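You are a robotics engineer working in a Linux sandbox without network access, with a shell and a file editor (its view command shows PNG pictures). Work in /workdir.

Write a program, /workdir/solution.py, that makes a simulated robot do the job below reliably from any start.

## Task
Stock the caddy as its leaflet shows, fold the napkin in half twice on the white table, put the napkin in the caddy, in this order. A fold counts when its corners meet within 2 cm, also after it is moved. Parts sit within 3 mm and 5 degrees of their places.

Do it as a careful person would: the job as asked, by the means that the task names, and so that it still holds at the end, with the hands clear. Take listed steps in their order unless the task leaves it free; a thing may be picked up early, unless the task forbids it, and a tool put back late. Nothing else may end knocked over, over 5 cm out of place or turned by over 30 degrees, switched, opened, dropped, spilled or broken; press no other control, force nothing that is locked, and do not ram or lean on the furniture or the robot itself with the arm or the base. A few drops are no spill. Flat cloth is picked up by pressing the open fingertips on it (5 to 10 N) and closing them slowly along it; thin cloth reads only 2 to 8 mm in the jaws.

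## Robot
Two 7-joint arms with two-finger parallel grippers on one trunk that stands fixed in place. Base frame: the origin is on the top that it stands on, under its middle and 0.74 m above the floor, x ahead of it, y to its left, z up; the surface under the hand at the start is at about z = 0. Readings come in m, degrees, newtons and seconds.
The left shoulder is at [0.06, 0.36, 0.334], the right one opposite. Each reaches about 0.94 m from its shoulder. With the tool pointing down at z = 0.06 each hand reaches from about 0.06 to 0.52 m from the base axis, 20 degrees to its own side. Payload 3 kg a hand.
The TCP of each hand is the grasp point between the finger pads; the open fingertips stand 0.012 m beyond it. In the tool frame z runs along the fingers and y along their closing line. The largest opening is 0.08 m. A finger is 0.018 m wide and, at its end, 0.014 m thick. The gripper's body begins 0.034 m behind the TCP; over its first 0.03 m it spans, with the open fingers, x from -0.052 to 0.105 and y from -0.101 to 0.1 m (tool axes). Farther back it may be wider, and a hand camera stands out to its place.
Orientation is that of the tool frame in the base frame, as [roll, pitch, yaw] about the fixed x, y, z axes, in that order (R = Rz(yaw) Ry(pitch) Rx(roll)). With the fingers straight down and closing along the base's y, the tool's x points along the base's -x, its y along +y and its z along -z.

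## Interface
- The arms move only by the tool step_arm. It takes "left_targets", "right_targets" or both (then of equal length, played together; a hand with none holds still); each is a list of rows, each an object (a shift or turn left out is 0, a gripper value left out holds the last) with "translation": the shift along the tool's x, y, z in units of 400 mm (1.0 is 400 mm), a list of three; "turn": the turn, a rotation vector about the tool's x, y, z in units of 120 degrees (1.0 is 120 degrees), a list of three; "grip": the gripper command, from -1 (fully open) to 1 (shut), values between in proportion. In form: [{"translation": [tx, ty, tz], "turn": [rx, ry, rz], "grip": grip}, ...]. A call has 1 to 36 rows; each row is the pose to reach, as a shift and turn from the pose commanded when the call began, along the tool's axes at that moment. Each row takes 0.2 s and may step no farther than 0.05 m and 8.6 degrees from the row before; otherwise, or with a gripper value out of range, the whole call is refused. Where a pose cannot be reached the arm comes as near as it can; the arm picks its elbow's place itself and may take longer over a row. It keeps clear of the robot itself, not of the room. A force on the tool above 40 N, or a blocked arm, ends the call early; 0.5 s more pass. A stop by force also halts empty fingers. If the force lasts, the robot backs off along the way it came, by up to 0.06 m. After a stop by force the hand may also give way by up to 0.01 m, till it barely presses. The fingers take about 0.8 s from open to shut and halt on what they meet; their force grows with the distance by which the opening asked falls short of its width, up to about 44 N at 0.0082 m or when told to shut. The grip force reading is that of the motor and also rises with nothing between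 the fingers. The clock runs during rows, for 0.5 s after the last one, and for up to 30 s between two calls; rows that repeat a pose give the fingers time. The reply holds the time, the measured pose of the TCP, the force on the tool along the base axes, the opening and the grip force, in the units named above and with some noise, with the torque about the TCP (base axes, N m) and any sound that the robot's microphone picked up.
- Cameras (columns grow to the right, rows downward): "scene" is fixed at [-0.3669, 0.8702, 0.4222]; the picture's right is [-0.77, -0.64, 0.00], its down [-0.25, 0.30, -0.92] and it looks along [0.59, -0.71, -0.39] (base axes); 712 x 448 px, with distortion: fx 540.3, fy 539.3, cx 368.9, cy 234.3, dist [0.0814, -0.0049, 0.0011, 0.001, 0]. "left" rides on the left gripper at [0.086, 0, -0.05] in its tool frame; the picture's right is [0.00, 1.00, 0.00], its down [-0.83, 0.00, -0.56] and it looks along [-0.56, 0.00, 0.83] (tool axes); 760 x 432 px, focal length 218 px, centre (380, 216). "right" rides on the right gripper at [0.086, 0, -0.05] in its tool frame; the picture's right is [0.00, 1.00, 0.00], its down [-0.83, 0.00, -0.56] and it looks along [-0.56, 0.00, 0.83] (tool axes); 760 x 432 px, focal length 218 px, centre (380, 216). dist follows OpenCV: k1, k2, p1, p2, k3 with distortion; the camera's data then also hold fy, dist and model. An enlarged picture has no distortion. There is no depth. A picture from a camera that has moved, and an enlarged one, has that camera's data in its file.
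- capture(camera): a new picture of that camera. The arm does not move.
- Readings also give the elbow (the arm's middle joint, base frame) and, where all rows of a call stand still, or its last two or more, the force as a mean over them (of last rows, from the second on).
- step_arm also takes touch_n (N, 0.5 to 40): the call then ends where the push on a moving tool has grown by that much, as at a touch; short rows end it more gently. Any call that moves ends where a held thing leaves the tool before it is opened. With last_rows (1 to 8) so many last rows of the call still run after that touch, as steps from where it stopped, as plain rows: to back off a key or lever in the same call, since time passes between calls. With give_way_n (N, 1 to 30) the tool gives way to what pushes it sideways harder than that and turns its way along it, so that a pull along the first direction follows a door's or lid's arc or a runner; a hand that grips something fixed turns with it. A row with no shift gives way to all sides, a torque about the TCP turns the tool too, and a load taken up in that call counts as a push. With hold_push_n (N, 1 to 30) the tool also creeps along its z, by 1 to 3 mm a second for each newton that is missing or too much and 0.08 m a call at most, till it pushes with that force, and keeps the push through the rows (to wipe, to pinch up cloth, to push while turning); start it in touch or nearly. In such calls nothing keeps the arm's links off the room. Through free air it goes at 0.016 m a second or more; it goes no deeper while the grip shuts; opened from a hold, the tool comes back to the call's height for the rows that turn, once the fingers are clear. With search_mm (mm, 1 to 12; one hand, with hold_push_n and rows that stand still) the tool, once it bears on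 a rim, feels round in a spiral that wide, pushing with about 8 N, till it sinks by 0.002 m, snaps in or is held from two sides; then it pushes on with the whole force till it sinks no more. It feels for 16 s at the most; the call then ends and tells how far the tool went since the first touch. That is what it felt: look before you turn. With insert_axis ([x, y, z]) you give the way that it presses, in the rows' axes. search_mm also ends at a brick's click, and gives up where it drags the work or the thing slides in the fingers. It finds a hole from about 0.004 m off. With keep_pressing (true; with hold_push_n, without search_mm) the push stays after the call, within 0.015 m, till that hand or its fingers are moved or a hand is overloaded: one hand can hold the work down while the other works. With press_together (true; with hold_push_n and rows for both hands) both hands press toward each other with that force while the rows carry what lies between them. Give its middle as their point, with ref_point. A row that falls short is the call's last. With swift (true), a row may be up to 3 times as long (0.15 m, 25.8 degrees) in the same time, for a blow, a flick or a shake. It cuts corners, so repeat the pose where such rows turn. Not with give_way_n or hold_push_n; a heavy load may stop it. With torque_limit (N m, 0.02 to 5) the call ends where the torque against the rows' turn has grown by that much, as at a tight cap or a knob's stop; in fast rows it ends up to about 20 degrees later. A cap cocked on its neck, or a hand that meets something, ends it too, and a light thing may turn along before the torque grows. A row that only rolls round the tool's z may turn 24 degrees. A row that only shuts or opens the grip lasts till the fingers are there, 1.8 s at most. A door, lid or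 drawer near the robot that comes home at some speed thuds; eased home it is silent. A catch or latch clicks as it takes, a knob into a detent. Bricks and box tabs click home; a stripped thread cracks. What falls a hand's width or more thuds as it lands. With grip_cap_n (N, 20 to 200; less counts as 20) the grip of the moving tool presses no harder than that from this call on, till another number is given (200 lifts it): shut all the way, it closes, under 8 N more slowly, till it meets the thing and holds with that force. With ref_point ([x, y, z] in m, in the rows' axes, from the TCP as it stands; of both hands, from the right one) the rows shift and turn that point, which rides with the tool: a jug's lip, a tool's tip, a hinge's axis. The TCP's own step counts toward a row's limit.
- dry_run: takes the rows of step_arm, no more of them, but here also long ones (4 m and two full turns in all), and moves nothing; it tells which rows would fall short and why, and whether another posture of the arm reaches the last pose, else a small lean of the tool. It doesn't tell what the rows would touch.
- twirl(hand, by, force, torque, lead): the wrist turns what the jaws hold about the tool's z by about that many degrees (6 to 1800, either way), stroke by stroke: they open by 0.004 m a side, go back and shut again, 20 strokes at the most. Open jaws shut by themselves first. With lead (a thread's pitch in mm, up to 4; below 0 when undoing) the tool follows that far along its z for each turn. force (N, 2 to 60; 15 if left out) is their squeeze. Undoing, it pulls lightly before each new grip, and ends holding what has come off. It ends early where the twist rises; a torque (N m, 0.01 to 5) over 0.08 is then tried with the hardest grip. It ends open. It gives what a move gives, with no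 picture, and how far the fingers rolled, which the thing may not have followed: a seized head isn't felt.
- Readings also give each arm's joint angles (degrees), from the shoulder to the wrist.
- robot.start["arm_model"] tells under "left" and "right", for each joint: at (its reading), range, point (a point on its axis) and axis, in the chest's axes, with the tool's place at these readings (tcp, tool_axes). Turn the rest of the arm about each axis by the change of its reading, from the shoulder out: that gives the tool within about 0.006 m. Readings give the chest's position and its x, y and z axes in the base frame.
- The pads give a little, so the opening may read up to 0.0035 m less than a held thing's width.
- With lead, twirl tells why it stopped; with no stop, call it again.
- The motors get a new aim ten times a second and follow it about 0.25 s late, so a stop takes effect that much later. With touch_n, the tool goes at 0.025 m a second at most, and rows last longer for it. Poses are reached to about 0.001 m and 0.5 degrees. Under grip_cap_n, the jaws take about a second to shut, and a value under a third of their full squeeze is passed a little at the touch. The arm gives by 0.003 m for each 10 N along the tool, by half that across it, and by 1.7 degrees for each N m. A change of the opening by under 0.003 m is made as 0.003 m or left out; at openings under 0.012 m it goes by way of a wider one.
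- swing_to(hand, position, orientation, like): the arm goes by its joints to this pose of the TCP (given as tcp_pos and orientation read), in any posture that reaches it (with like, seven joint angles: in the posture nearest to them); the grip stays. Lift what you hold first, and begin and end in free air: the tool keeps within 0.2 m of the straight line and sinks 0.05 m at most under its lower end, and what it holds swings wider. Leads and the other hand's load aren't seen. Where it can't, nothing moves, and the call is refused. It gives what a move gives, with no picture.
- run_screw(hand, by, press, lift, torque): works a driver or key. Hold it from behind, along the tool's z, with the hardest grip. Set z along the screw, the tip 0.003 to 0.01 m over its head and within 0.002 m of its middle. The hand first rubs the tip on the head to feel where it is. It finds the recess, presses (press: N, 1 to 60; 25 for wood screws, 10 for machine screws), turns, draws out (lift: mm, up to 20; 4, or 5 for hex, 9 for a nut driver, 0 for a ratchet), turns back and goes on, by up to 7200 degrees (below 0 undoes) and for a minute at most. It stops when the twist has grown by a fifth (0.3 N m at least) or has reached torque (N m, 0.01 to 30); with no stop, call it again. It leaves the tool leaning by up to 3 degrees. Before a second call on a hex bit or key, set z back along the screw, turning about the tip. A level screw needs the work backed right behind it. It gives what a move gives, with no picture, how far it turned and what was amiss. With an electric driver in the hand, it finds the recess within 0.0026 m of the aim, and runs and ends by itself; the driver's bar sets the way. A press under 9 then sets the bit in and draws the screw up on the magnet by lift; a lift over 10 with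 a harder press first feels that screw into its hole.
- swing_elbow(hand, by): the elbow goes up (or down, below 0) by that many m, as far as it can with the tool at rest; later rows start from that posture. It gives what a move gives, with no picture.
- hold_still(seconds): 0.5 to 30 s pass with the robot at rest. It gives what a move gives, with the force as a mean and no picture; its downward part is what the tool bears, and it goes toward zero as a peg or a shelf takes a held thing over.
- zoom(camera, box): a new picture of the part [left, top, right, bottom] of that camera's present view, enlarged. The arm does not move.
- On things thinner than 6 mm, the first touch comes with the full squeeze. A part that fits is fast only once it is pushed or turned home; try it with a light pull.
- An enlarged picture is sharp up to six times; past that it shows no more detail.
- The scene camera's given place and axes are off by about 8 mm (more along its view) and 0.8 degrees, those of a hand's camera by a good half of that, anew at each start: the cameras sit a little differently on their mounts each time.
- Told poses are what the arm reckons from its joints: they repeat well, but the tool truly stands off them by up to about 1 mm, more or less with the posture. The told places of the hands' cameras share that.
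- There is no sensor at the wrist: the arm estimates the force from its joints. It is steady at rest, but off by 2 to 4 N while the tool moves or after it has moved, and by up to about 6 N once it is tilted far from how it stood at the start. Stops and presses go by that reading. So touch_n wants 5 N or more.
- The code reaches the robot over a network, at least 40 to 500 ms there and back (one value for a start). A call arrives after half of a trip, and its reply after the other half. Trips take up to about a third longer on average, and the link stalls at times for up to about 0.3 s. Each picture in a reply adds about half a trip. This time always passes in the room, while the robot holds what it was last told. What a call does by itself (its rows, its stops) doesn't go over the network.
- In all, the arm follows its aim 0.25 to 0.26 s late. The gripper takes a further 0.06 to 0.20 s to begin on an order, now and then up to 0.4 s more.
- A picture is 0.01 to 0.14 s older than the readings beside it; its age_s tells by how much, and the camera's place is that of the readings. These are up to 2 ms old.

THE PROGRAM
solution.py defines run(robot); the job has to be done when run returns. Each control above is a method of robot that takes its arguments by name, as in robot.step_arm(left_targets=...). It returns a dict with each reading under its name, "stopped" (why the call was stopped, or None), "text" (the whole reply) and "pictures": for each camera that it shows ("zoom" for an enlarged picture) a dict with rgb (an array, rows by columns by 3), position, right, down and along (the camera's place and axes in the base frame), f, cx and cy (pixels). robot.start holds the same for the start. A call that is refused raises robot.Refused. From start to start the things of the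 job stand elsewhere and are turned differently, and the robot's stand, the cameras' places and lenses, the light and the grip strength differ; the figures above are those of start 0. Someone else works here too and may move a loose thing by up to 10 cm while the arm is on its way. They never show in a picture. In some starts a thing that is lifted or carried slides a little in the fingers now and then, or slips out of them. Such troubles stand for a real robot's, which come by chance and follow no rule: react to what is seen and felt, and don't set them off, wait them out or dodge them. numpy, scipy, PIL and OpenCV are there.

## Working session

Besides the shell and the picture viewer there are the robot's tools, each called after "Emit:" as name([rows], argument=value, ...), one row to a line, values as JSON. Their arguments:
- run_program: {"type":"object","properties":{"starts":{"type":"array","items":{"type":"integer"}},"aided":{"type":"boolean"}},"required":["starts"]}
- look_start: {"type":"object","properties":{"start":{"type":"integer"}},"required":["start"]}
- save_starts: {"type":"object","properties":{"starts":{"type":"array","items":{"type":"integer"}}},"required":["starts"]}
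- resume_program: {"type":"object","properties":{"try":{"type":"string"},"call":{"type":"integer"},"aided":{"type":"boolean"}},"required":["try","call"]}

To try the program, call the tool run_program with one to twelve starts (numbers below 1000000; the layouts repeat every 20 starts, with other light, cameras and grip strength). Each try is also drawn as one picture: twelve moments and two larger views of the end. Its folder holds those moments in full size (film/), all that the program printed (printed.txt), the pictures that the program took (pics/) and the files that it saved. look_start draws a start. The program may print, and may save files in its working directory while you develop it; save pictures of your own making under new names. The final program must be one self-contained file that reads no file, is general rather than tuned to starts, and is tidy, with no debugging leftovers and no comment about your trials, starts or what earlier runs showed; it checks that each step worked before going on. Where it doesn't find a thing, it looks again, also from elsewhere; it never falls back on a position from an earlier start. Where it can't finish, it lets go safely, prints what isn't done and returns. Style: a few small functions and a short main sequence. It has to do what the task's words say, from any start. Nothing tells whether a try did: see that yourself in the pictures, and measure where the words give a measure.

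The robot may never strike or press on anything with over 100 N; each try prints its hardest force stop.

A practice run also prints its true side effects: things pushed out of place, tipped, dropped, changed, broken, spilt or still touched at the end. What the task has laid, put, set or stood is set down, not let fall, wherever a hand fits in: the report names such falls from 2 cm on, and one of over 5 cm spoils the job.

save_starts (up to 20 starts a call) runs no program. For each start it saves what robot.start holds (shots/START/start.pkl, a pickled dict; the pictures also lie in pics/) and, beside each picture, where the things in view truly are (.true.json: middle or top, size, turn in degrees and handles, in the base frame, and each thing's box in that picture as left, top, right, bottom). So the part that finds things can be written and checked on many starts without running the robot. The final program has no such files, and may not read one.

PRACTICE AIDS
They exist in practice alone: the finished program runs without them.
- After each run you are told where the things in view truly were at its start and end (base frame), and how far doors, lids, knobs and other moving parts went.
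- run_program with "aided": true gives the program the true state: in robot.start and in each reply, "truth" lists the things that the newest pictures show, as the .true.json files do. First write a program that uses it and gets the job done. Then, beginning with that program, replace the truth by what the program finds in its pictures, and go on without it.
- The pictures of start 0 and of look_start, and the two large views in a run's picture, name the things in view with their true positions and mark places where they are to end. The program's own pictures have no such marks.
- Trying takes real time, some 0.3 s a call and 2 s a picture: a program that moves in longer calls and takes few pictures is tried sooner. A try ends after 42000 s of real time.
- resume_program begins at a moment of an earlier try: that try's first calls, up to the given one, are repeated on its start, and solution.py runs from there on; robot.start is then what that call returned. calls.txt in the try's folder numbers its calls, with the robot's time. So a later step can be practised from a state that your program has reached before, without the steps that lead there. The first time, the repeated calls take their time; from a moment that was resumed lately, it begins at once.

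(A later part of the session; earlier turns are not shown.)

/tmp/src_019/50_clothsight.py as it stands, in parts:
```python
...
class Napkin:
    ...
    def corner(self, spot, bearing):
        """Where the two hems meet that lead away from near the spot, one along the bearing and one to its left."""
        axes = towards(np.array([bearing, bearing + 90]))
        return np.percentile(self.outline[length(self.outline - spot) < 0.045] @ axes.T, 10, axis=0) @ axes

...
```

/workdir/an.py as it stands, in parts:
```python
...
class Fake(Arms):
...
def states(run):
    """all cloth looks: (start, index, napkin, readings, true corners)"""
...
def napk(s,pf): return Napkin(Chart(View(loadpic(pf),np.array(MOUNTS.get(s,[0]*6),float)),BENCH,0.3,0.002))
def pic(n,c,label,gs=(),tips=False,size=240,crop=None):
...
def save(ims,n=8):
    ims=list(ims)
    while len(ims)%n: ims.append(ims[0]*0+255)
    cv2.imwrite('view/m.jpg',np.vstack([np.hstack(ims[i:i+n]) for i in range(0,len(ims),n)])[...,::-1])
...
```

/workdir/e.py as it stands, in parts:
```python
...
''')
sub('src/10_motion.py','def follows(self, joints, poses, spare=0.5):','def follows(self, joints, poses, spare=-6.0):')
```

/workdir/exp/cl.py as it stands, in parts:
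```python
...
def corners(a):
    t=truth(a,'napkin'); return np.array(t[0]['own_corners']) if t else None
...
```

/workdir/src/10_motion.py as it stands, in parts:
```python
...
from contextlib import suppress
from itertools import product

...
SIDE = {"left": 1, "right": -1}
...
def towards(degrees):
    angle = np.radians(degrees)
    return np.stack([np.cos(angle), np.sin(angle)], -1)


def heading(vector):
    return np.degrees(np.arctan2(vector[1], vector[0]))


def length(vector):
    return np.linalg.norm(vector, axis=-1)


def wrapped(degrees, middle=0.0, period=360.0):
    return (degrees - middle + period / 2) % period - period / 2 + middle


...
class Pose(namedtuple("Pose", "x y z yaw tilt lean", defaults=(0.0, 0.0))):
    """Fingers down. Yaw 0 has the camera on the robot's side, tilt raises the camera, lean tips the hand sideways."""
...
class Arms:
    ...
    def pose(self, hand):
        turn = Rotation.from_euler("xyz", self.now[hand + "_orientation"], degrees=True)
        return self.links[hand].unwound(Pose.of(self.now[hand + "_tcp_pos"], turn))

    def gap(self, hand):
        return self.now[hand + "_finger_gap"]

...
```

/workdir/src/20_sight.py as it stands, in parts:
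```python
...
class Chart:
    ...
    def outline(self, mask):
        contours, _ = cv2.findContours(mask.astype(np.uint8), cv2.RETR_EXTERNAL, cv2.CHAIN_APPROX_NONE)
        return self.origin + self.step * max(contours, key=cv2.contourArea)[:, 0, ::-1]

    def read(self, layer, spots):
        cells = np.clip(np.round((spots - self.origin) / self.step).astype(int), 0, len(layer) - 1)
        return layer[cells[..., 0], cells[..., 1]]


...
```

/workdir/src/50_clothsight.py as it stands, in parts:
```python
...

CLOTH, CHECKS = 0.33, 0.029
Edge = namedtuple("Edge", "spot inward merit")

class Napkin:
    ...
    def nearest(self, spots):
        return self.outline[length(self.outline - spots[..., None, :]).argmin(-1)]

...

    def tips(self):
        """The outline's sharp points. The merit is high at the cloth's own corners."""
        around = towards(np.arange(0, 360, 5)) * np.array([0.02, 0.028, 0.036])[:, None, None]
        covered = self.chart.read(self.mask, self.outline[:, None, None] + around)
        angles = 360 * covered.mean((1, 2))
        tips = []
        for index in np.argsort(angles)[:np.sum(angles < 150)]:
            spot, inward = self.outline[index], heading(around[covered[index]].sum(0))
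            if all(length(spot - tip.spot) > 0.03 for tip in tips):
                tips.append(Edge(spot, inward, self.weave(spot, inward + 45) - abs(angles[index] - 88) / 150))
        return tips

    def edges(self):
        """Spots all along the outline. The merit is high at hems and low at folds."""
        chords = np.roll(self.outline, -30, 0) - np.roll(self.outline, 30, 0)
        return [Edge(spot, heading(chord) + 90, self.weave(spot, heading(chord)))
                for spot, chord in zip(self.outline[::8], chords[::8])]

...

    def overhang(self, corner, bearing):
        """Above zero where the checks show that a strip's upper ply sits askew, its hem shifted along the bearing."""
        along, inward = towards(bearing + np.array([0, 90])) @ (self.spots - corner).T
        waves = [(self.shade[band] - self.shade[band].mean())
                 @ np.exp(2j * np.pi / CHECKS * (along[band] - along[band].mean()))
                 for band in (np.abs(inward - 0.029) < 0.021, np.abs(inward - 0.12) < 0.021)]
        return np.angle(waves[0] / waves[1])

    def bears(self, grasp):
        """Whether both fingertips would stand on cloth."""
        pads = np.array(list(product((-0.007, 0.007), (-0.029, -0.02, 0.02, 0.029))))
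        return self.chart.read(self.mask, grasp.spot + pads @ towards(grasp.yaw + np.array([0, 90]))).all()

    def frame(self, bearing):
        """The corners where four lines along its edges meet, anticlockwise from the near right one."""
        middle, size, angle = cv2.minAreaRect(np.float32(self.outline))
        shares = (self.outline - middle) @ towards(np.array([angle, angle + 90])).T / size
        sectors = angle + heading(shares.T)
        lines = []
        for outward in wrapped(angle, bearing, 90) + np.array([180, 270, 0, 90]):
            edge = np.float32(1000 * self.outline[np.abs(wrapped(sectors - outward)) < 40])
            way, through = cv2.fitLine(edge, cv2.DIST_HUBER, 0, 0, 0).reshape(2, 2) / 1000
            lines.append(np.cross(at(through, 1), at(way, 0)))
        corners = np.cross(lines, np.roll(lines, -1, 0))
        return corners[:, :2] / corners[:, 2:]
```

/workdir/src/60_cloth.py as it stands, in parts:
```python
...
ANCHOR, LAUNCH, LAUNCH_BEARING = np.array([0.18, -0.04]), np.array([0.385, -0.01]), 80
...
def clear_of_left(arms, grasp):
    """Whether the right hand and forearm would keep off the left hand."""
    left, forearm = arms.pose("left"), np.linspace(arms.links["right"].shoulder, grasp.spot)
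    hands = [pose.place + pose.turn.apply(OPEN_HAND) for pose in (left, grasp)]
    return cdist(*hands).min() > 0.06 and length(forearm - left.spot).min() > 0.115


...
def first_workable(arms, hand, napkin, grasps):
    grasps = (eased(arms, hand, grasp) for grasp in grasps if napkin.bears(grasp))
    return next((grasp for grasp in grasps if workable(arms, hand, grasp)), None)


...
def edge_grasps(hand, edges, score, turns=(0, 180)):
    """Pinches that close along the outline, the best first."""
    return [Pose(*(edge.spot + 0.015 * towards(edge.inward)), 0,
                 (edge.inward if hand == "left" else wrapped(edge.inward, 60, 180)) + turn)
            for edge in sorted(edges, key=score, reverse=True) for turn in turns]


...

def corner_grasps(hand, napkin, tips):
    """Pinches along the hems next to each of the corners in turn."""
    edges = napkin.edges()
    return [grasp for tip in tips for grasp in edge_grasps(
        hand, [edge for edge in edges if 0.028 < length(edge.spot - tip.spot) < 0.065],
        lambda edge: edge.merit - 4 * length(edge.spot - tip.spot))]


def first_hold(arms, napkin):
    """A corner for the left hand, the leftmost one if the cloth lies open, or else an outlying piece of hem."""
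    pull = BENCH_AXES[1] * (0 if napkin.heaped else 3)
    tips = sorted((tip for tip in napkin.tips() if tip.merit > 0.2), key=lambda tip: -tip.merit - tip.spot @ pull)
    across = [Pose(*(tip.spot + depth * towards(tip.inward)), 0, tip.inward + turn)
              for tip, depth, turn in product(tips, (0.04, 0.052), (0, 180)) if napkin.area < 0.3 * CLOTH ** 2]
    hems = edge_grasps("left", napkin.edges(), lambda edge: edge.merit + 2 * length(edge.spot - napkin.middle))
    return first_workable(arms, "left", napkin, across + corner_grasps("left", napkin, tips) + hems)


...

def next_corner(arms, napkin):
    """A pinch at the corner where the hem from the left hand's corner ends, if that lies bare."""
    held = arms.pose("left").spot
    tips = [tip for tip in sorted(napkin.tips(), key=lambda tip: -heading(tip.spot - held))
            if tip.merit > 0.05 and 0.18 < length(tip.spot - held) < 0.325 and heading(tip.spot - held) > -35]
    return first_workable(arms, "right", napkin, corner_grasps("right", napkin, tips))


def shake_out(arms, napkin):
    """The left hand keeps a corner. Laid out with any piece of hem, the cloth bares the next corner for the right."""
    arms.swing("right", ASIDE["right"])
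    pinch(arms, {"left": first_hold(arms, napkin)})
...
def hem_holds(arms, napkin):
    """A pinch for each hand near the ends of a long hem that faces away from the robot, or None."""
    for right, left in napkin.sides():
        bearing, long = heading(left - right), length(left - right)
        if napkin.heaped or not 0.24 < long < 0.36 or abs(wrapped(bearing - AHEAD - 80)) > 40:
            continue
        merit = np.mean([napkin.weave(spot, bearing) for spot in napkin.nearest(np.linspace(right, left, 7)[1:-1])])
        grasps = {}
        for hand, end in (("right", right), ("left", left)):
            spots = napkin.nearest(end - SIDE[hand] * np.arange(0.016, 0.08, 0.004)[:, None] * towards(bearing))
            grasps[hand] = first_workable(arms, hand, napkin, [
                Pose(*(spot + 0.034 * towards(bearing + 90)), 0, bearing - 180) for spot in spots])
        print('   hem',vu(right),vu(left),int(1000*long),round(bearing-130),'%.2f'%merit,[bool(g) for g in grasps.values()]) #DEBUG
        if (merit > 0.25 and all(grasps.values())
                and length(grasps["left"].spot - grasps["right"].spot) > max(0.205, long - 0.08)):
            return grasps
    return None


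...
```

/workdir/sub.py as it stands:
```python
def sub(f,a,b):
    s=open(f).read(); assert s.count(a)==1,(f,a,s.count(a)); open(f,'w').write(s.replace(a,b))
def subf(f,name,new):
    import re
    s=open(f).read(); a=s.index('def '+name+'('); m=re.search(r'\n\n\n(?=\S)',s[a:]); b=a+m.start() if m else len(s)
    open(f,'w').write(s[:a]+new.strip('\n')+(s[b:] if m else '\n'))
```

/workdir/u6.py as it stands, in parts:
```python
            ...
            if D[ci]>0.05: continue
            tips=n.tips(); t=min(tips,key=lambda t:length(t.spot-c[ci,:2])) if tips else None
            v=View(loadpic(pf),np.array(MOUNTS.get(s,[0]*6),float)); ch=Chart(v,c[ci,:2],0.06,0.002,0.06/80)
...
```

View /workdir/view/m.jpg

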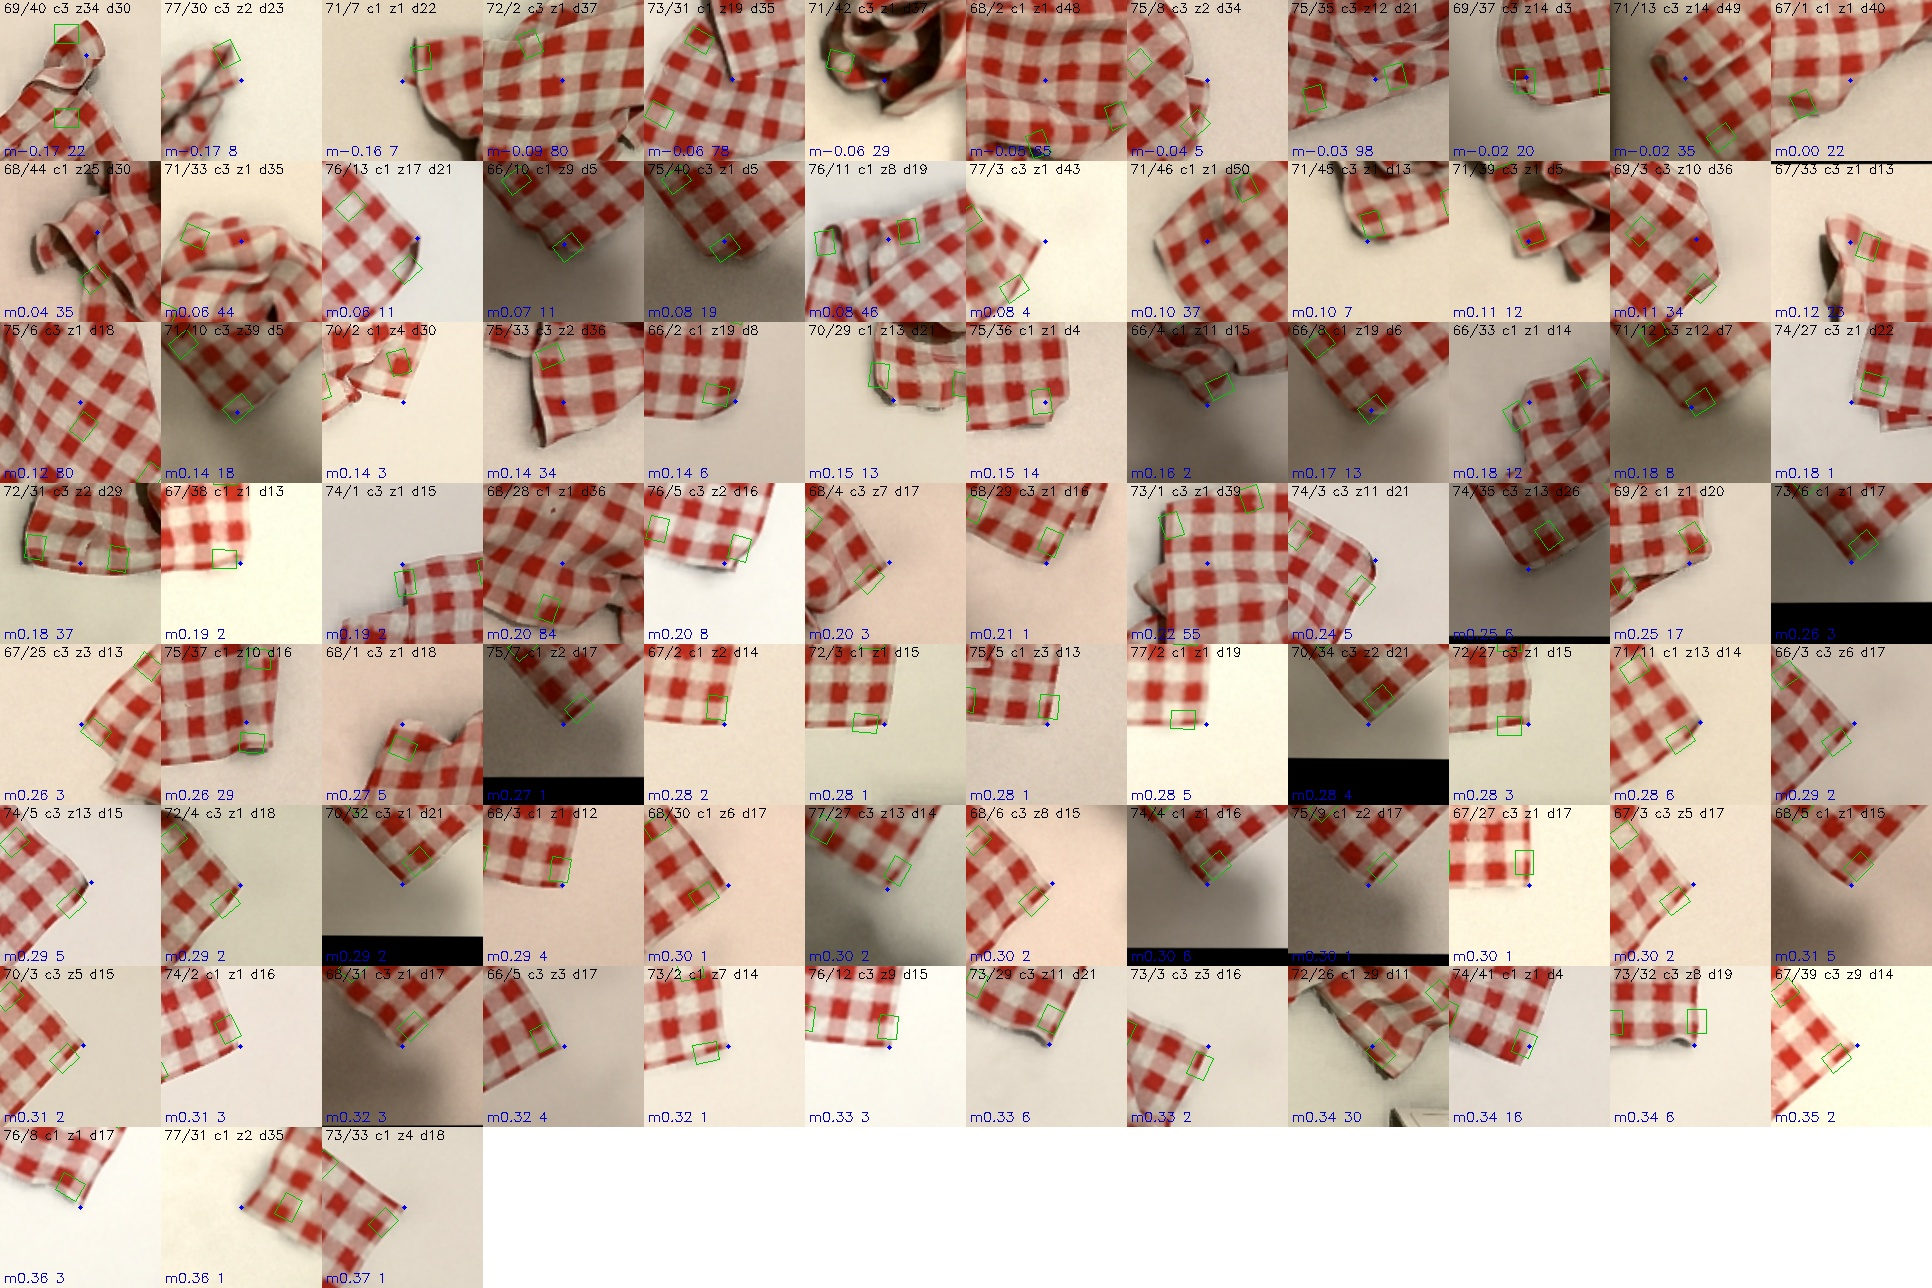

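```bash
cd /workdir
grep -l Traceback runs/108_*/printed.txt; grep -h TROUBLE runs/108_*/printed.txt | sort | uniq -c | sort -rn
for s in 66 67 68 69 70 71 72 73 74 75 76 77; do echo "== $s"; awk '/GAPS TRAY/{print; exit} /shape|GAPS (fold1|fold2|fold3|gate|in) |overhang/{print}' runs/108_start$s/printed.txt | tail -14 | cut -c1-150; done
```

```text
     39 TROUBLE the napkin cannot be handled where it lies
     14 TROUBLE the napkin is not in sight
      5 TROUBLE the napkin is not between the fingers
      5 TROUBLE a move ended early: out of reach
      4 TROUBLE swing_to was refused: it found no way there; nothing moved
      1 TROUBLE the right arm cannot make a move safely
      1 TROUBLE a move ended early: stopped in row 4 (right hand): the held thing left the tool; the commanded pose is now the measured one
      1 TROUBLE a move ended early: stopped in row 12 (right hand): the force on the tool passed its limit at 45 N (the readings are from after the stop) (hand on the other arm); the commanded pose is now the measured one
== 66
   shape [285, 317, 282, 332] [6, 1, 25, 6] 19 dg 12
   shape [296, 324, 298, 336] [1, 15, 3, 16] 15 dg 0
   shape [284, 332, 287, 331] [3, 4, 3, 5] 11 dg 10
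   GAPS fold1 {'01': 26, '23': 15}
   shape [159, 342, 162, 337] [4, 14, 3, 1] 12 dg 4
   overhang -5.8
   shape [164, 340, 159, 338] [2, 3, 5, 12] 10 dg 6
   GAPS fold2 {'01': 27, '02': 7, '03': 8, '12': 33, '13': 34, '23': 1}
   shape [167, 163, 163, 167] [5, 0, 3, 6] 5 dg 3
   GAPS fold3 {'01': 27, '02': 8, '03': 8, '12': 32, '13': 32, '23': 1}
   shape [162, 165, 166, 166] [4, 2, 6, 0] 11 dg -1
   GAPS gate {'01': 28, '02': 2, '03': 2, '12': 28, '13': 30, '23': 3}
   GAPS in {'01': 23, '02': 5, '03': 2, '12': 20, '13': 24, '23': 5}
   GAPS TRAY {'01': 23, '02': 5, '03': 1, '12': 20, '13': 24, '23': 5}
== 67
   shape [288, 327, 269, 310] [28, 4, 14, 2] 22 dg -2
   shape [293, 328, 296, 334] [1, 1, 2, 2] 5 dg -8
   GAPS fold1 {'01': 9, '23': 9}
   shape [165, 334, 167, 338] [1, 4, 2, 1] 9 dg 1
   overhang 1.8
   shape [164, 335, 166, 327] [2, 5, 4, 3] 9 dg -1
   GAPS fold2 {'01': 16, '02': 17, '03': 14, '12': 14, '13': 8, '23': 7}
   shape [165, 165, 167, 164] [8, 4, 3, 1] 6 dg 7
   GAPS fold3 {'01': 16, '02': 16, '03': 14, '12': 13, '13': 8, '23': 7}
   shape [165, 164, 167, 167] [10, 3, 2, 1] 8 dg 7
   GAPS gate {'01': 15, '02': 17, '03': 14, '12': 13, '13': 7, '23': 8}
   GAPS in {'01': 11, '02': 13, '03': 11, '12': 13, '13': 8, '23': 5}
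   GAPS TRAY {'01': 12, '02': 13, '03': 11, '12': 13, '13': 8, '23': 5}
== 68
   shape [304, 329, 253, 334] [5, 5, 4, 1] 20 dg -34
   shape [304, 332, 281, 320] [1, 3, 4, 2] 17 dg -4
   shape [296, 328, 295, 334] [0, 4, 1, 1] 8 dg -5
   GAPS fold1 {'01': 12, '23': 7}
   shape [165, 334, 165, 337] [1, 5, 1, 1] 9 dg 7
   overhang 2.9
   shape [167, 337, 165, 328] [3, 7, 3, 3] 8 dg 5
   GAPS fold2 {'01': 12, '02': 13, '03': 13, '12': 1, '13': 5, '23': 7}
   shape [164, 169, 166, 169] [9, 3, 2, 3] 8 dg 3
   GAPS fold3 {'01': 12, '02': 13, '03': 13, '12': 2, '13': 6, '23': 7}
   shape [164, 171, 166, 170] [10, 4, 2, 4] 8 dg 4
   GAPS gate {'01': 8, '02': 14, '03': 12, '12': 9, '13': 9, '23': 7}
   GAPS in {'01': 11, '02': 12, '03': 13, '12': 10, '13': 9, '23': 3}
   GAPS TRAY {'01': 11, '02': 12, '03': 12, '12': 10, '13': 9, '23': 3}
== 69
   shape [300, 315, 256, 295] [35, 4, 19, 1] 32 dg 0
   shape [298, 324, 295, 331] [1, 4, 2, 1] 11 dg -11
   GAPS fold1 {'01': 14, '23': 26}
   shape [165, 335, 165, 336] [2, 5, 3, 2] 9 dg 2
   overhang 1.4
   shape [165, 335, 165, 330] [2, 7, 4, 3] 8 dg 2
   GAPS fold2 {'01': 14, '02': 16, '03': 25, '12': 6, '13': 26, '23': 26}
   shape [166, 170, 164, 166] [10, 5, 2, 1] 8 dg 1
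   GAPS fold3 {'01': 15, '02': 16, '03': 25, '12': 6, '13': 27, '23': 26}
   shape [164, 172, 163, 167] [10, 5, 0, 1] 8 dg 0
   GAPS gate {'01': 14, '02': 15, '03': 23, '12': 6, '13': 25, '23': 25}
   GAPS in {'01': 10, '02': 14, '03': 13, '12': 8, '13': 7, '23': 5}
   GAPS TRAY {'01': 11, '02': 14, '03': 13, '12': 8, '13': 6, '23': 5}
== 70
   shape [162, 337, 165, 336] [1, 1, 0, 2] 10 dg -2
   overhang 3.6
   shape [163, 339, 163, 325] [2, 3, 2, 5] 9 dg -2
   GAPS fold2 {'01': 12, '02': 17, '03': 13, '12': 10, '13': 9, '23': 9}
   shape [167, 171, 166, 166] [11, 4, 3, 3] 8 dg 5
   GAPS fold3 {'01': 12, '02': 16, '03': 13, '12': 10, '13': 9, '23': 10}
   shape [165, 170, 166, 169] [11, 4, 1, 5] 9 dg 7
   GAPS fold3 {'01': 11, '02': 16, '03': 12, '12': 10, '13': 9, '23': 10}
   shape [164, 168, 167, 169] [10, 4, 2, 4] 9 dg 5
   GAPS fold3 {'01': 12, '02': 16, '03': 12, '12': 10, '13': 9, '23': 10}
   shape [163, 168, 167, 168] [10, 4, 3, 4] 8 dg 5
   GAPS gate {'01': 10, '02': 16, '03': 12, '12': 13, '13': 11, '23': 10}
   GAPS in {'01': 9, '02': 18, '03': 14, '12': 17, '13': 15, '23': 5}
   GAPS TRAY {'01': 9, '02': 18, '03': 15, '12': 18, '13': 16, '23': 5}
== 71
   shape [259, 330, 285, 324] [6, 4, 7, 3] 14 dg 12
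   shape [266, 331, 289, 324] [1, 12, 2, 4] 15 dg 0
   shape [279, 331, 295, 335] [6, 1, 8, 1] 7 dg 10
   GAPS fold1 {'03': 11, '12': 19}
   shape [165, 333, 163, 334] [1, 3, 6, 2] 5 dg -2
   overhang -0.7
   shape [165, 335, 162, 330] [5, 3, 1, 2] 4 dg 2
   GAPS fold2 {'01': 14, '02': 9, '03': 4, '12': 20, '13': 10, '23': 13}
   shape [165, 164, 165, 169] [1, 2, 0, 2] 5 dg 5
   GAPS fold3 {'01': 14, '02': 10, '03': 5, '12': 20, '13': 9, '23': 14}
   shape [162, 166, 166, 168] [3, 1, 3, 1] 7 dg 2
   GAPS gate {'01': 15, '02': 12, '03': 5, '12': 18, '13': 10, '23': 14}
   GAPS in {'01': 20, '02': 10, '03': 4, '12': 21, '13': 15, '23': 11}
   GAPS TRAY {'01': 20, '02': 8, '03': 5, '12': 20, '13': 15, '23': 10}
== 72
   shape [288, 329, 297, 325] [1, 4, 3, 2] 8 dg -1
   GAPS fold1 {'01': 17, '23': 9}
   shape [165, 334, 165, 336] [2, 12, 0, 1] 10 dg 6
   overhang 0.6
   shape [166, 335, 162, 328] [3, 9, 2, 5] 10 dg 4
   GAPS fold2 {'01': 2, '02': 15, '03': 13, '12': 15, '13': 12, '23': 8}
   shape [166, 171, 162, 169] [10, 6, 5, 2] 9 dg 3
   GAPS fold3 {'01': 2, '02': 15, '03': 13, '12': 14, '13': 12, '23': 7}
   shape [165, 171, 162, 171] [10, 5, 4, 2] 8 dg 3
   GAPS gate {'01': 7, '02': 23, '03': 21, '12': 19, '13': 16, '23': 6}
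   GAPS in {'01': 5, '02': 16, '03': 15, '12': 20, '13': 18, '23': 2}
   GAPS TRAY {'01': 6, '02': 15, '03': 14, '12': 20, '13': 18, '23': 2}
== 73
   shape [298, 324, 298, 334] [1, 2, 1, 3] 8 dg 5
   shape [298, 334, 296, 330] [1, 4, 2, 0] 6 dg -2
   GAPS fold1 {'01': 1, '23': 7}
   shape [167, 337, 165, 338] [1, 4, 3, 2] 5 dg -1
   overhang -0.3
   shape [166, 339, 165, 330] [2, 1, 2, 3] 4 dg -1
   GAPS fold2 {'01': 1, '02': 9, '03': 20, '12': 9, '13': 19, '23': 29}
   shape [167, 160, 168, 167] [2, 0, 2, 5] 5 dg 10
   GAPS fold3 {'01': 1, '02': 9, '03': 20, '12': 9, '13': 19, '23': 29}
   shape [162, 168, 169, 170] [1, 5, 5, 1] 10 dg -2
   GAPS gate {'01': 1, '02': 8, '03': 21, '12': 9, '13': 20, '23': 29}
   GAPS in {'01': 2, '02': 4, '03': 21, '12': 3, '13': 19, '23': 17}
   GAPS TRAY {'01': 2, '02': 4, '03': 21, '12': 3, '13': 19, '23': 17}
== 74
   shape [297, 330, 295, 326] [1, 1, 3, 2] 12 dg -11
   shape [297, 330, 272, 319] [2, 6, 5, 7] 14 dg -1
   shape [297, 331, 295, 330] [1, 1, 4, 3] 10 dg -9
   GAPS fold1 {'01': 7, '23': 5}
   shape [165, 336, 166, 337] [1, 3, 2, 0] 6 dg 0
   overhang 1.1
   shape [164, 337, 166, 327] [0, 5, 5, 2] 6 dg 0
   GAPS fold2 {'01': 5, '02': 8, '03': 7, '12': 7, '13': 8, '23': 5}
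   shape [165, 168, 166, 168] [10, 2, 2, 3] 9 dg 6
   GAPS fold3 {'01': 5, '02': 9, '03': 7, '12': 7, '13': 8, '23': 5}
   shape [164, 167, 168, 170] [11, 2, 2, 4] 9 dg 9
   GAPS gate {'01': 6, '02': 9, '03': 5, '12': 7, '13': 8, '23': 5}
   GAPS in {'01': 8, '02': 9, '03': 8, '12': 4, '13': 6, '23': 2}
   GAPS TRAY {'01': 8, '02': 9, '03': 9, '12': 4, '13': 6, '23': 2}
== 75
   shape [298, 327, 291, 330] [1, 3, 31, 2] 23 dg 12
   shape [286, 329, 281, 333] [1, 3, 5, 16] 14 dg -6
   shape [295, 332, 296, 331] [2, 1, 14, 1] 14 dg 1
   GAPS fold1 {'03': 10, '12': 8}
   shape [166, 336, 163, 336] [2, 4, 5, 0] 9 dg 1
   overhang -1.0
   shape [165, 336, 165, 331] [6, 1, 2, 3] 5 dg 2
   GAPS fold2 {'01': 4, '02': 6, '03': 3, '12': 7, '13': 4, '23': 5}
   shape [168, 166, 166, 165] [5, 11, 3, 3] 8 dg -7
   GAPS fold3 {'01': 4, '02': 6, '03': 3, '12': 8, '13': 4, '23': 6}
   shape [164, 169, 164, 172] [8, 2, 3, 4] 8 dg 5
   GAPS gate {'01': 4, '02': 8, '03': 3, '12': 9, '13': 5, '23': 5}
   GAPS in {'01': 11, '02': 7, '03': 3, '12': 13, '13': 12, '23': 4}
   GAPS TRAY {'01': 12, '02': 8, '03': 4, '12': 14, '13': 13, '23': 4}
== 76
   shape [300, 328, 302, 323] [1, 4, 14, 2] 19 dg 4
   shape [296, 335, 294, 326] [1, 2, 6, 1] 8 dg -8
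   GAPS fold1 {'03': 7, '12': 24}
   shape [166, 335, 163, 335] [1, 3, 5, 2] 11 dg -4
   overhang 0.8
   shape [167, 335, 162, 328] [2, 4, 7, 1] 9 dg -5
   GAPS fold2 {'01': 19, '02': 14, '03': 8, '12': 22, '13': 22, '23': 9}
   shape [167, 168, 163, 167] [10, 3, 3, 1] 8 dg -1
   GAPS fold3 {'01': 19, '02': 15, '03': 8, '12': 24, '13': 23, '23': 9}
   shape [167, 168, 162, 169] [11, 3, 2, 0] 9 dg 0
   GAPS gate {'01': 17, '02': 17, '03': 11, '12': 24, '13': 21, '23': 9}
   GAPS in {'01': 16, '02': 19, '03': 13, '12': 21, '13': 18, '23': 9}
   GAPS TRAY {'01': 16, '02': 19, '03': 13, '12': 21, '13': 18, '23': 9}
== 77
   shape [299, 325, 293, 332] [0, 4, 1, 0] 7 dg 2
   GAPS fold1 {'01': 1, '23': 6}
   shape [167, 331, 165, 336] [0, 5, 2, 1] 11 dg 0
   overhang -1.2
   shape [165, 335, 163, 323] [1, 2, 2, 2] 6 dg 2
   GAPS fold2 {'01': 3, '02': 7, '03': 21, '12': 6, '13': 20, '23': 19}
   shape [165, 166, 159, 164] [3, 2, 1, 2] 6 dg 1
   GAPS fold3 {'01': 3, '02': 7, '03': 21, '12': 7, '13': 20, '23': 18}
   shape [166, 160, 163, 167] [2, 1, 2, 0] 6 dg 9
   GAPS gate {'01': 2, '02': 7, '03': 22, '12': 6, '13': 21, '23': 18}
   GAPS in {'01': 3, '02': 8, '03': 27, '12': 5, '13': 24, '23': 20}
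   GAPS TRAY {'01': 3, '02': 9, '03': 27, '12': 6, '13': 24, '23': 20}
```

```bash
cd /workdir && for p in "other arm" "out of reach" "swing_to was refused" "cannot make a move" "left the tool"; do echo "#### $p"; for f in $(grep -l "$p" runs/108_*/printed.txt); do echo "== $f"; grep -B5 -A1 "$p" $f | cut -c1-170 | head -24; done; done
```

```text
#### other arm
== runs/108_start68/printed.txt
   A0.27
   fold2 [[-112,178],[-125,152],[-113,125],[-110,143]] [ 3 11  1  1] 0.022
   GAPS fold2 {'01': 29, '02': 52, '03': 34, '12': 31, '13': 20, '23': 18}
   shape [153, 178, 169, 197] [19, 4, 4, 14] 18 dg -1
   T st2 [[-112, 178], [-125, 152], [-113, 125], [-110, 143]] z [ 3 11  1  1] open 0.26 top 0.022
TROUBLE a move ended early: stopped in row 12 (right hand): the force on the tool passed its limit at 45 N (the readings are from after the stop) (hand on the other arm);
TROUBLE swing_to was refused: it found no way there; nothing moved
#### out of reach
== runs/108_start74/printed.txt
   taut 0.243 [-4, 1]
   T spread [[-68, 27], [-11, -132], [114, 138], [-64, 213]] z [ 6  1  2 27] open 0.56 top 0.052
   A0.59
TROUBLE swing_to was refused: it found no way there; nothing moved
   pinch ('right', [86, 109], 200, 0, 0.0019, 33) 997
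TROUBLE a move ended early: out of reach
TROUBLE a move ended early: out of reach
   T spread [[-54, 56], [-2, -112], [132, 136], [-34, 236]] z [ 3  1  1 12] open 0.57 top 0.037
== runs/108_start75/printed.txt
   pinch ('right', [122, 51], 15, 0, 0.0017, 31) 929
   taut 0.301 [-5, 4]
   T spread [[-116, -163], [51, 89], [-76, 181], [-20, -1]] z [ 2  1 37  1] open 0.46 top 0.059
   A0.49
   pinch ('right', [30, 61], 186, -9, 0.002, 31) 967
TROUBLE a move ended early: out of reach
TROUBLE a move ended early: out of reach
   T spread [[-87, -155], [56, 69], [-117, 184], [-16, 7]] z [ 2 10 22  1] open 0.51 top 0.033
== runs/108_start77/printed.txt
   pinch ('right', [113, 46], -29, 0, 0.002, 35) 1065
   taut 0.353 [-3, 5]
   T spread [[68, 68], [-107, -98], [-166, 27], [-105, 198]] z [ 4  1  4 16] open 0.37 top 0.059
   A0.37
   pinch ('right', [36, 58], 174, -8, 0.002, 30) 1116
TROUBLE a move ended early: out of reach
EXC RuntimeError('cap') [('run', 1305), ('main', 1379), ('spread', 1157), ('see_napkin', 1404), ('see_napkin', 818), ('look', 1345), ('look', 313), ('_dbg', 1286)]
#### swing_to was refused
== runs/108_start68/printed.txt
   fold2 [[-112,178],[-125,152],[-113,125],[-110,143]] [ 3 11  1  1] 0.022
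   GAPS fold2 {'01': 29, '02': 52, '03': 34, '12': 31, '13': 20, '23': 18}
   shape [153, 178, 169, 197] [19, 4, 4, 14] 18 dg -1
   T st2 [[-112, 178], [-125, 152], [-113, 125], [-110, 143]] z [ 3 11  1  1] open 0.26 top 0.022
TROUBLE a move ended early: stopped in row 12 (right hand): the force on the tool passed its limit at 45 N (the readings are from after the stop) (hand on the other arm);
TROUBLE swing_to was refused: it found no way there; nothing moved
   T spread [[-112, 178], [-125, 152], [-113, 125], [-110, 143]] z [ 3 11  1  1] open 0.26 top 0.022
== runs/108_start72/printed.txt
   A0.35
   pinch ('right', [83, 15], -23, 0, 0.002, 37) 1095
   taut 0.343 [-4, 4]
   T spread [[56, -53], [-115, 194], [95, 128], [-36, -169]] z [ 4 52  1  1] open 0.5 top 0.057
   A0.50
TROUBLE swing_to was refused: it found no way there; nothing moved
EXC RuntimeError('cap') [('run', 1305), ('main', 1379), ('spread', 1170), ('shake_out', 1096), ('pinch', 921), ('gather', 901), ('travel', 198), ('_dbg', 1286)]
== runs/108_start74/printed.txt
   A0.39
   pinch ('right', [73, 61], 133, 0, 0.0023, 34) 955
   taut 0.243 [-4, 1]
   T spread [[-68, 27], [-11, -132], [114, 138], [-64, 213]] z [ 6  1  2 27] open 0.56 top 0.052
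   A0.59
TROUBLE swing_to was refused: it found no way there; nothing moved
   pinch ('right', [86, 109], 200, 0, 0.0019, 33) 997
== runs/108_start76/printed.txt
   T spread [[-40, -84], [-108, -46], [-112, 226], [56, 37]] z [ 1  8 66  1] open 0.54 top 0.066
   A0.58
TROUBLE the napkin cannot be handled where it lies
   T spread [[-41, -83], [-107, -47], [-133, 234], [56, 37]] z [1 8 1 1] open 0.57 top 0.042
   A0.58
TROUBLE swing_to was refused: it found no way there; nothing moved
   reshut [('left', 0.0065, 0.1)]
#### cannot make a move
== runs/108_start70/printed.txt
   down [[-85,107],[-84,60],[-83,59],[-85,107]] [ 5 22 17  2] 0.038
   swept [[-85,107],[-88,102],[-87,91],[-85,107]] [ 3 19 23  2] 0.023
   brushed [[-85,107],[-90,109],[-89,106],[-85,107]] [ 2  8 15  1] 0.017
   brushed [[-85,107],[-89,110],[-89,106],[-85,107]] [ 2  8 15  1] 0.017
   elbow right [43, 19, 6, 162, -42, 0, 45]
TROUBLE the right arm cannot make a move safely
   T spread [[-85, 107], [-89, 110], [-89, 106], [-85, 107]] z [ 2  8 15  1] open 0.27 top 0.017
#### left the tool
== runs/108_start72/printed.txt
     lowered [0 0] -0.3
     sighted [-0.4 -0.1] 0.28/0.33
honey pot 124.0
     sighted [ 0.7 -0.6] 0.41/0.41
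     sighted [-0.4 -0.1] 0.57/0.57
TROUBLE a move ended early: stopped in row 4 (right hand): the held thing left the tool; the commanded pose is now the measured one
     search 0.54/0.12     search 0.43/0.15     search 0.56/0.52     search 0.52/0.19     search 0.46/0.10honey pot 168.9
```

```bash
cd /workdir && cat > /tmp/ed1.py <<'E'
import sys; sys.path.insert(0,'/workdir')
from sub import *
f='src/60_cloth.py'; g='src/50_clothsight.py'
sub(g,'CLOTH, CHECKS = 0.33, 0.029\n','CLOTH, CHECKS, FLAT_CORNER = 0.33, 0.029, 0.25\n')
s=open(g).read(); a=s.index('    def overhang'); b=s.index('    def bears'); open(g,'w').write(s[:a]+s[b:])
sub(g,'''            edge = np.float32(1000 * self.outline[np.abs(wrapped(sectors - outward)) < 40])
''','''            aside = np.abs(wrapped(sectors - outward))
            edge = np.float32(1000 * self.outline[aside < max(40, np.sort(aside)[10])])
''')
sub(g,"The merit is high at the cloth's own corners.","The merit is high at the cloth's own corners, where they lie flat.")
sub(f,'''    return cdist(*hands).min() > 0.06 and length(forearm - left.spot).min() > 0.115
''','''    return (cdist(*hands).min() > 0.06 and length(forearm - left.spot).min() > 0.115
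            and length(grasp.spot - left.spot) > 0.205)
''')
subf(f,'corner_grasps','''
def corner_grasps(hand, napkin, tip):
    """Pinches that close along the hems next to a corner."""
    return edge_grasps(hand, [edge for edge in napkin.edges() if 0.028 < length(edge.spot - tip.spot) < 0.065],
                       lambda edge: edge.merit - 4 * length(edge.spot - tip.spot))


def hem_grasps(hand, napkin, end, bearing):
    """Pinches across a hem near one end. They keep off a curled corner, which a finger would crease for good."""
    flat = any(tip.merit > FLAT_CORNER and length(tip.spot - end) < 0.02 for tip in napkin.tips)
    insets = np.arange(0.016 if flat else 0.046, 0.066, 0.004)
    return [Pose(*(spot + 0.034 * towards(bearing + 90)), 0, bearing - 180)
            for spot in napkin.nearest(end - SIDE[hand] * np.outer(insets, towards(bearing)))]
''')
sub(g,'    def tips(self):','    @cached_property\n    def tips(self):')
sub(g,'    def edges(self):','    @cached_property\n    def edges(self):')
sub('src/10_motion.py','from itertools import product','from functools import cached_property\nfrom itertools import product')
s=open(f).read().replace('napkin.tips()','napkin.tips').replace('napkin.edges()','napkin.edges'); open(f,'w').write(s)
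sub(f,'''    hems = edge_grasps("left", napkin.edges, lambda edge: edge.merit + 2 * length(edge.spot - napkin.middle))
    return first_workable(arms, "left", napkin, across + corner_grasps("left", napkin, tips) + hems)
''','''    beside = [grasp for tip in tips for grasp in corner_grasps("left", napkin, tip)]
    hems = edge_grasps("left", napkin.edges, lambda edge: edge.merit + 2 * length(edge.spot - napkin.middle))
    return first_workable(arms, "left", napkin, across + beside + hems)
''')
subf(f,'next_corner','''
def next_corner(arms, napkin):
    """A pinch at the corner where the hem from the left hand's corner ends, if that lies bare."""
    held, grasps = arms.pose("left").spot, []
    for tip in sorted(napkin.tips, key=lambda tip: -heading(tip.spot - held)):
        if tip.merit > 0.05 and 0.2 < length(tip.spot - held) < 0.325 and heading(tip.spot - held) > -35:
            if tip.merit < FLAT_CORNER:
                grasps += hem_grasps("right", napkin, tip.spot, heading(held - tip.spot))
            grasps += corner_grasps("right", napkin, tip)
    return first_workable(arms, "right", napkin, grasps)
''')
sub(f,'''        grasps = {}
        for hand, end in (("right", right), ("left", left)):
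            spots = napkin.nearest(end - SIDE[hand] * np.arange(0.016, 0.08, 0.004)[:, None] * towards(bearing))
            grasps[hand] = first_workable(arms, hand, napkin, [
                Pose(*(spot + 0.034 * towards(bearing + 90)), 0, bearing - 180) for spot in spots])
''','''        grasps = {hand: first_workable(arms, hand, napkin, hem_grasps(hand, napkin, end, bearing))
                  for hand, end in (("right", right), ("left", left))}
''')
sub(f,'''        if (merit > 0.25 and all(grasps.values())
                and length(grasps["left"].spot - grasps["right"].spot) > max(0.205, long - 0.08)):
''','''        if merit > 0.25 and all(grasps.values()) and length(grasps["left"].spot - grasps["right"].spot) > 0.205:
''')
E
python3 /tmp/ed1.py && sed -i 's/n\.tips()/n.tips/' an.py u6.py && cat > u7.py <<'E'
from an import *
ims=[]
for s,j,k,pf,now,c in states(sys.argv[1]):
    a=Fake(now)
    if k=='spread' and a.gap('left')<0.01 and length(a.pose('left').spot-ANCHOR)<0.01:
        n=napk(s,pf); g=next_corner(a,n); ims.append(pic(n,c,f'{s}/{j} %s'%(g and round(1000*length(g.spot-ANCHOR))),[g],True,size=270))
print(len(ims)); save(ims[:49],7)
E
python3 u7.py 108
```

```text
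45
```

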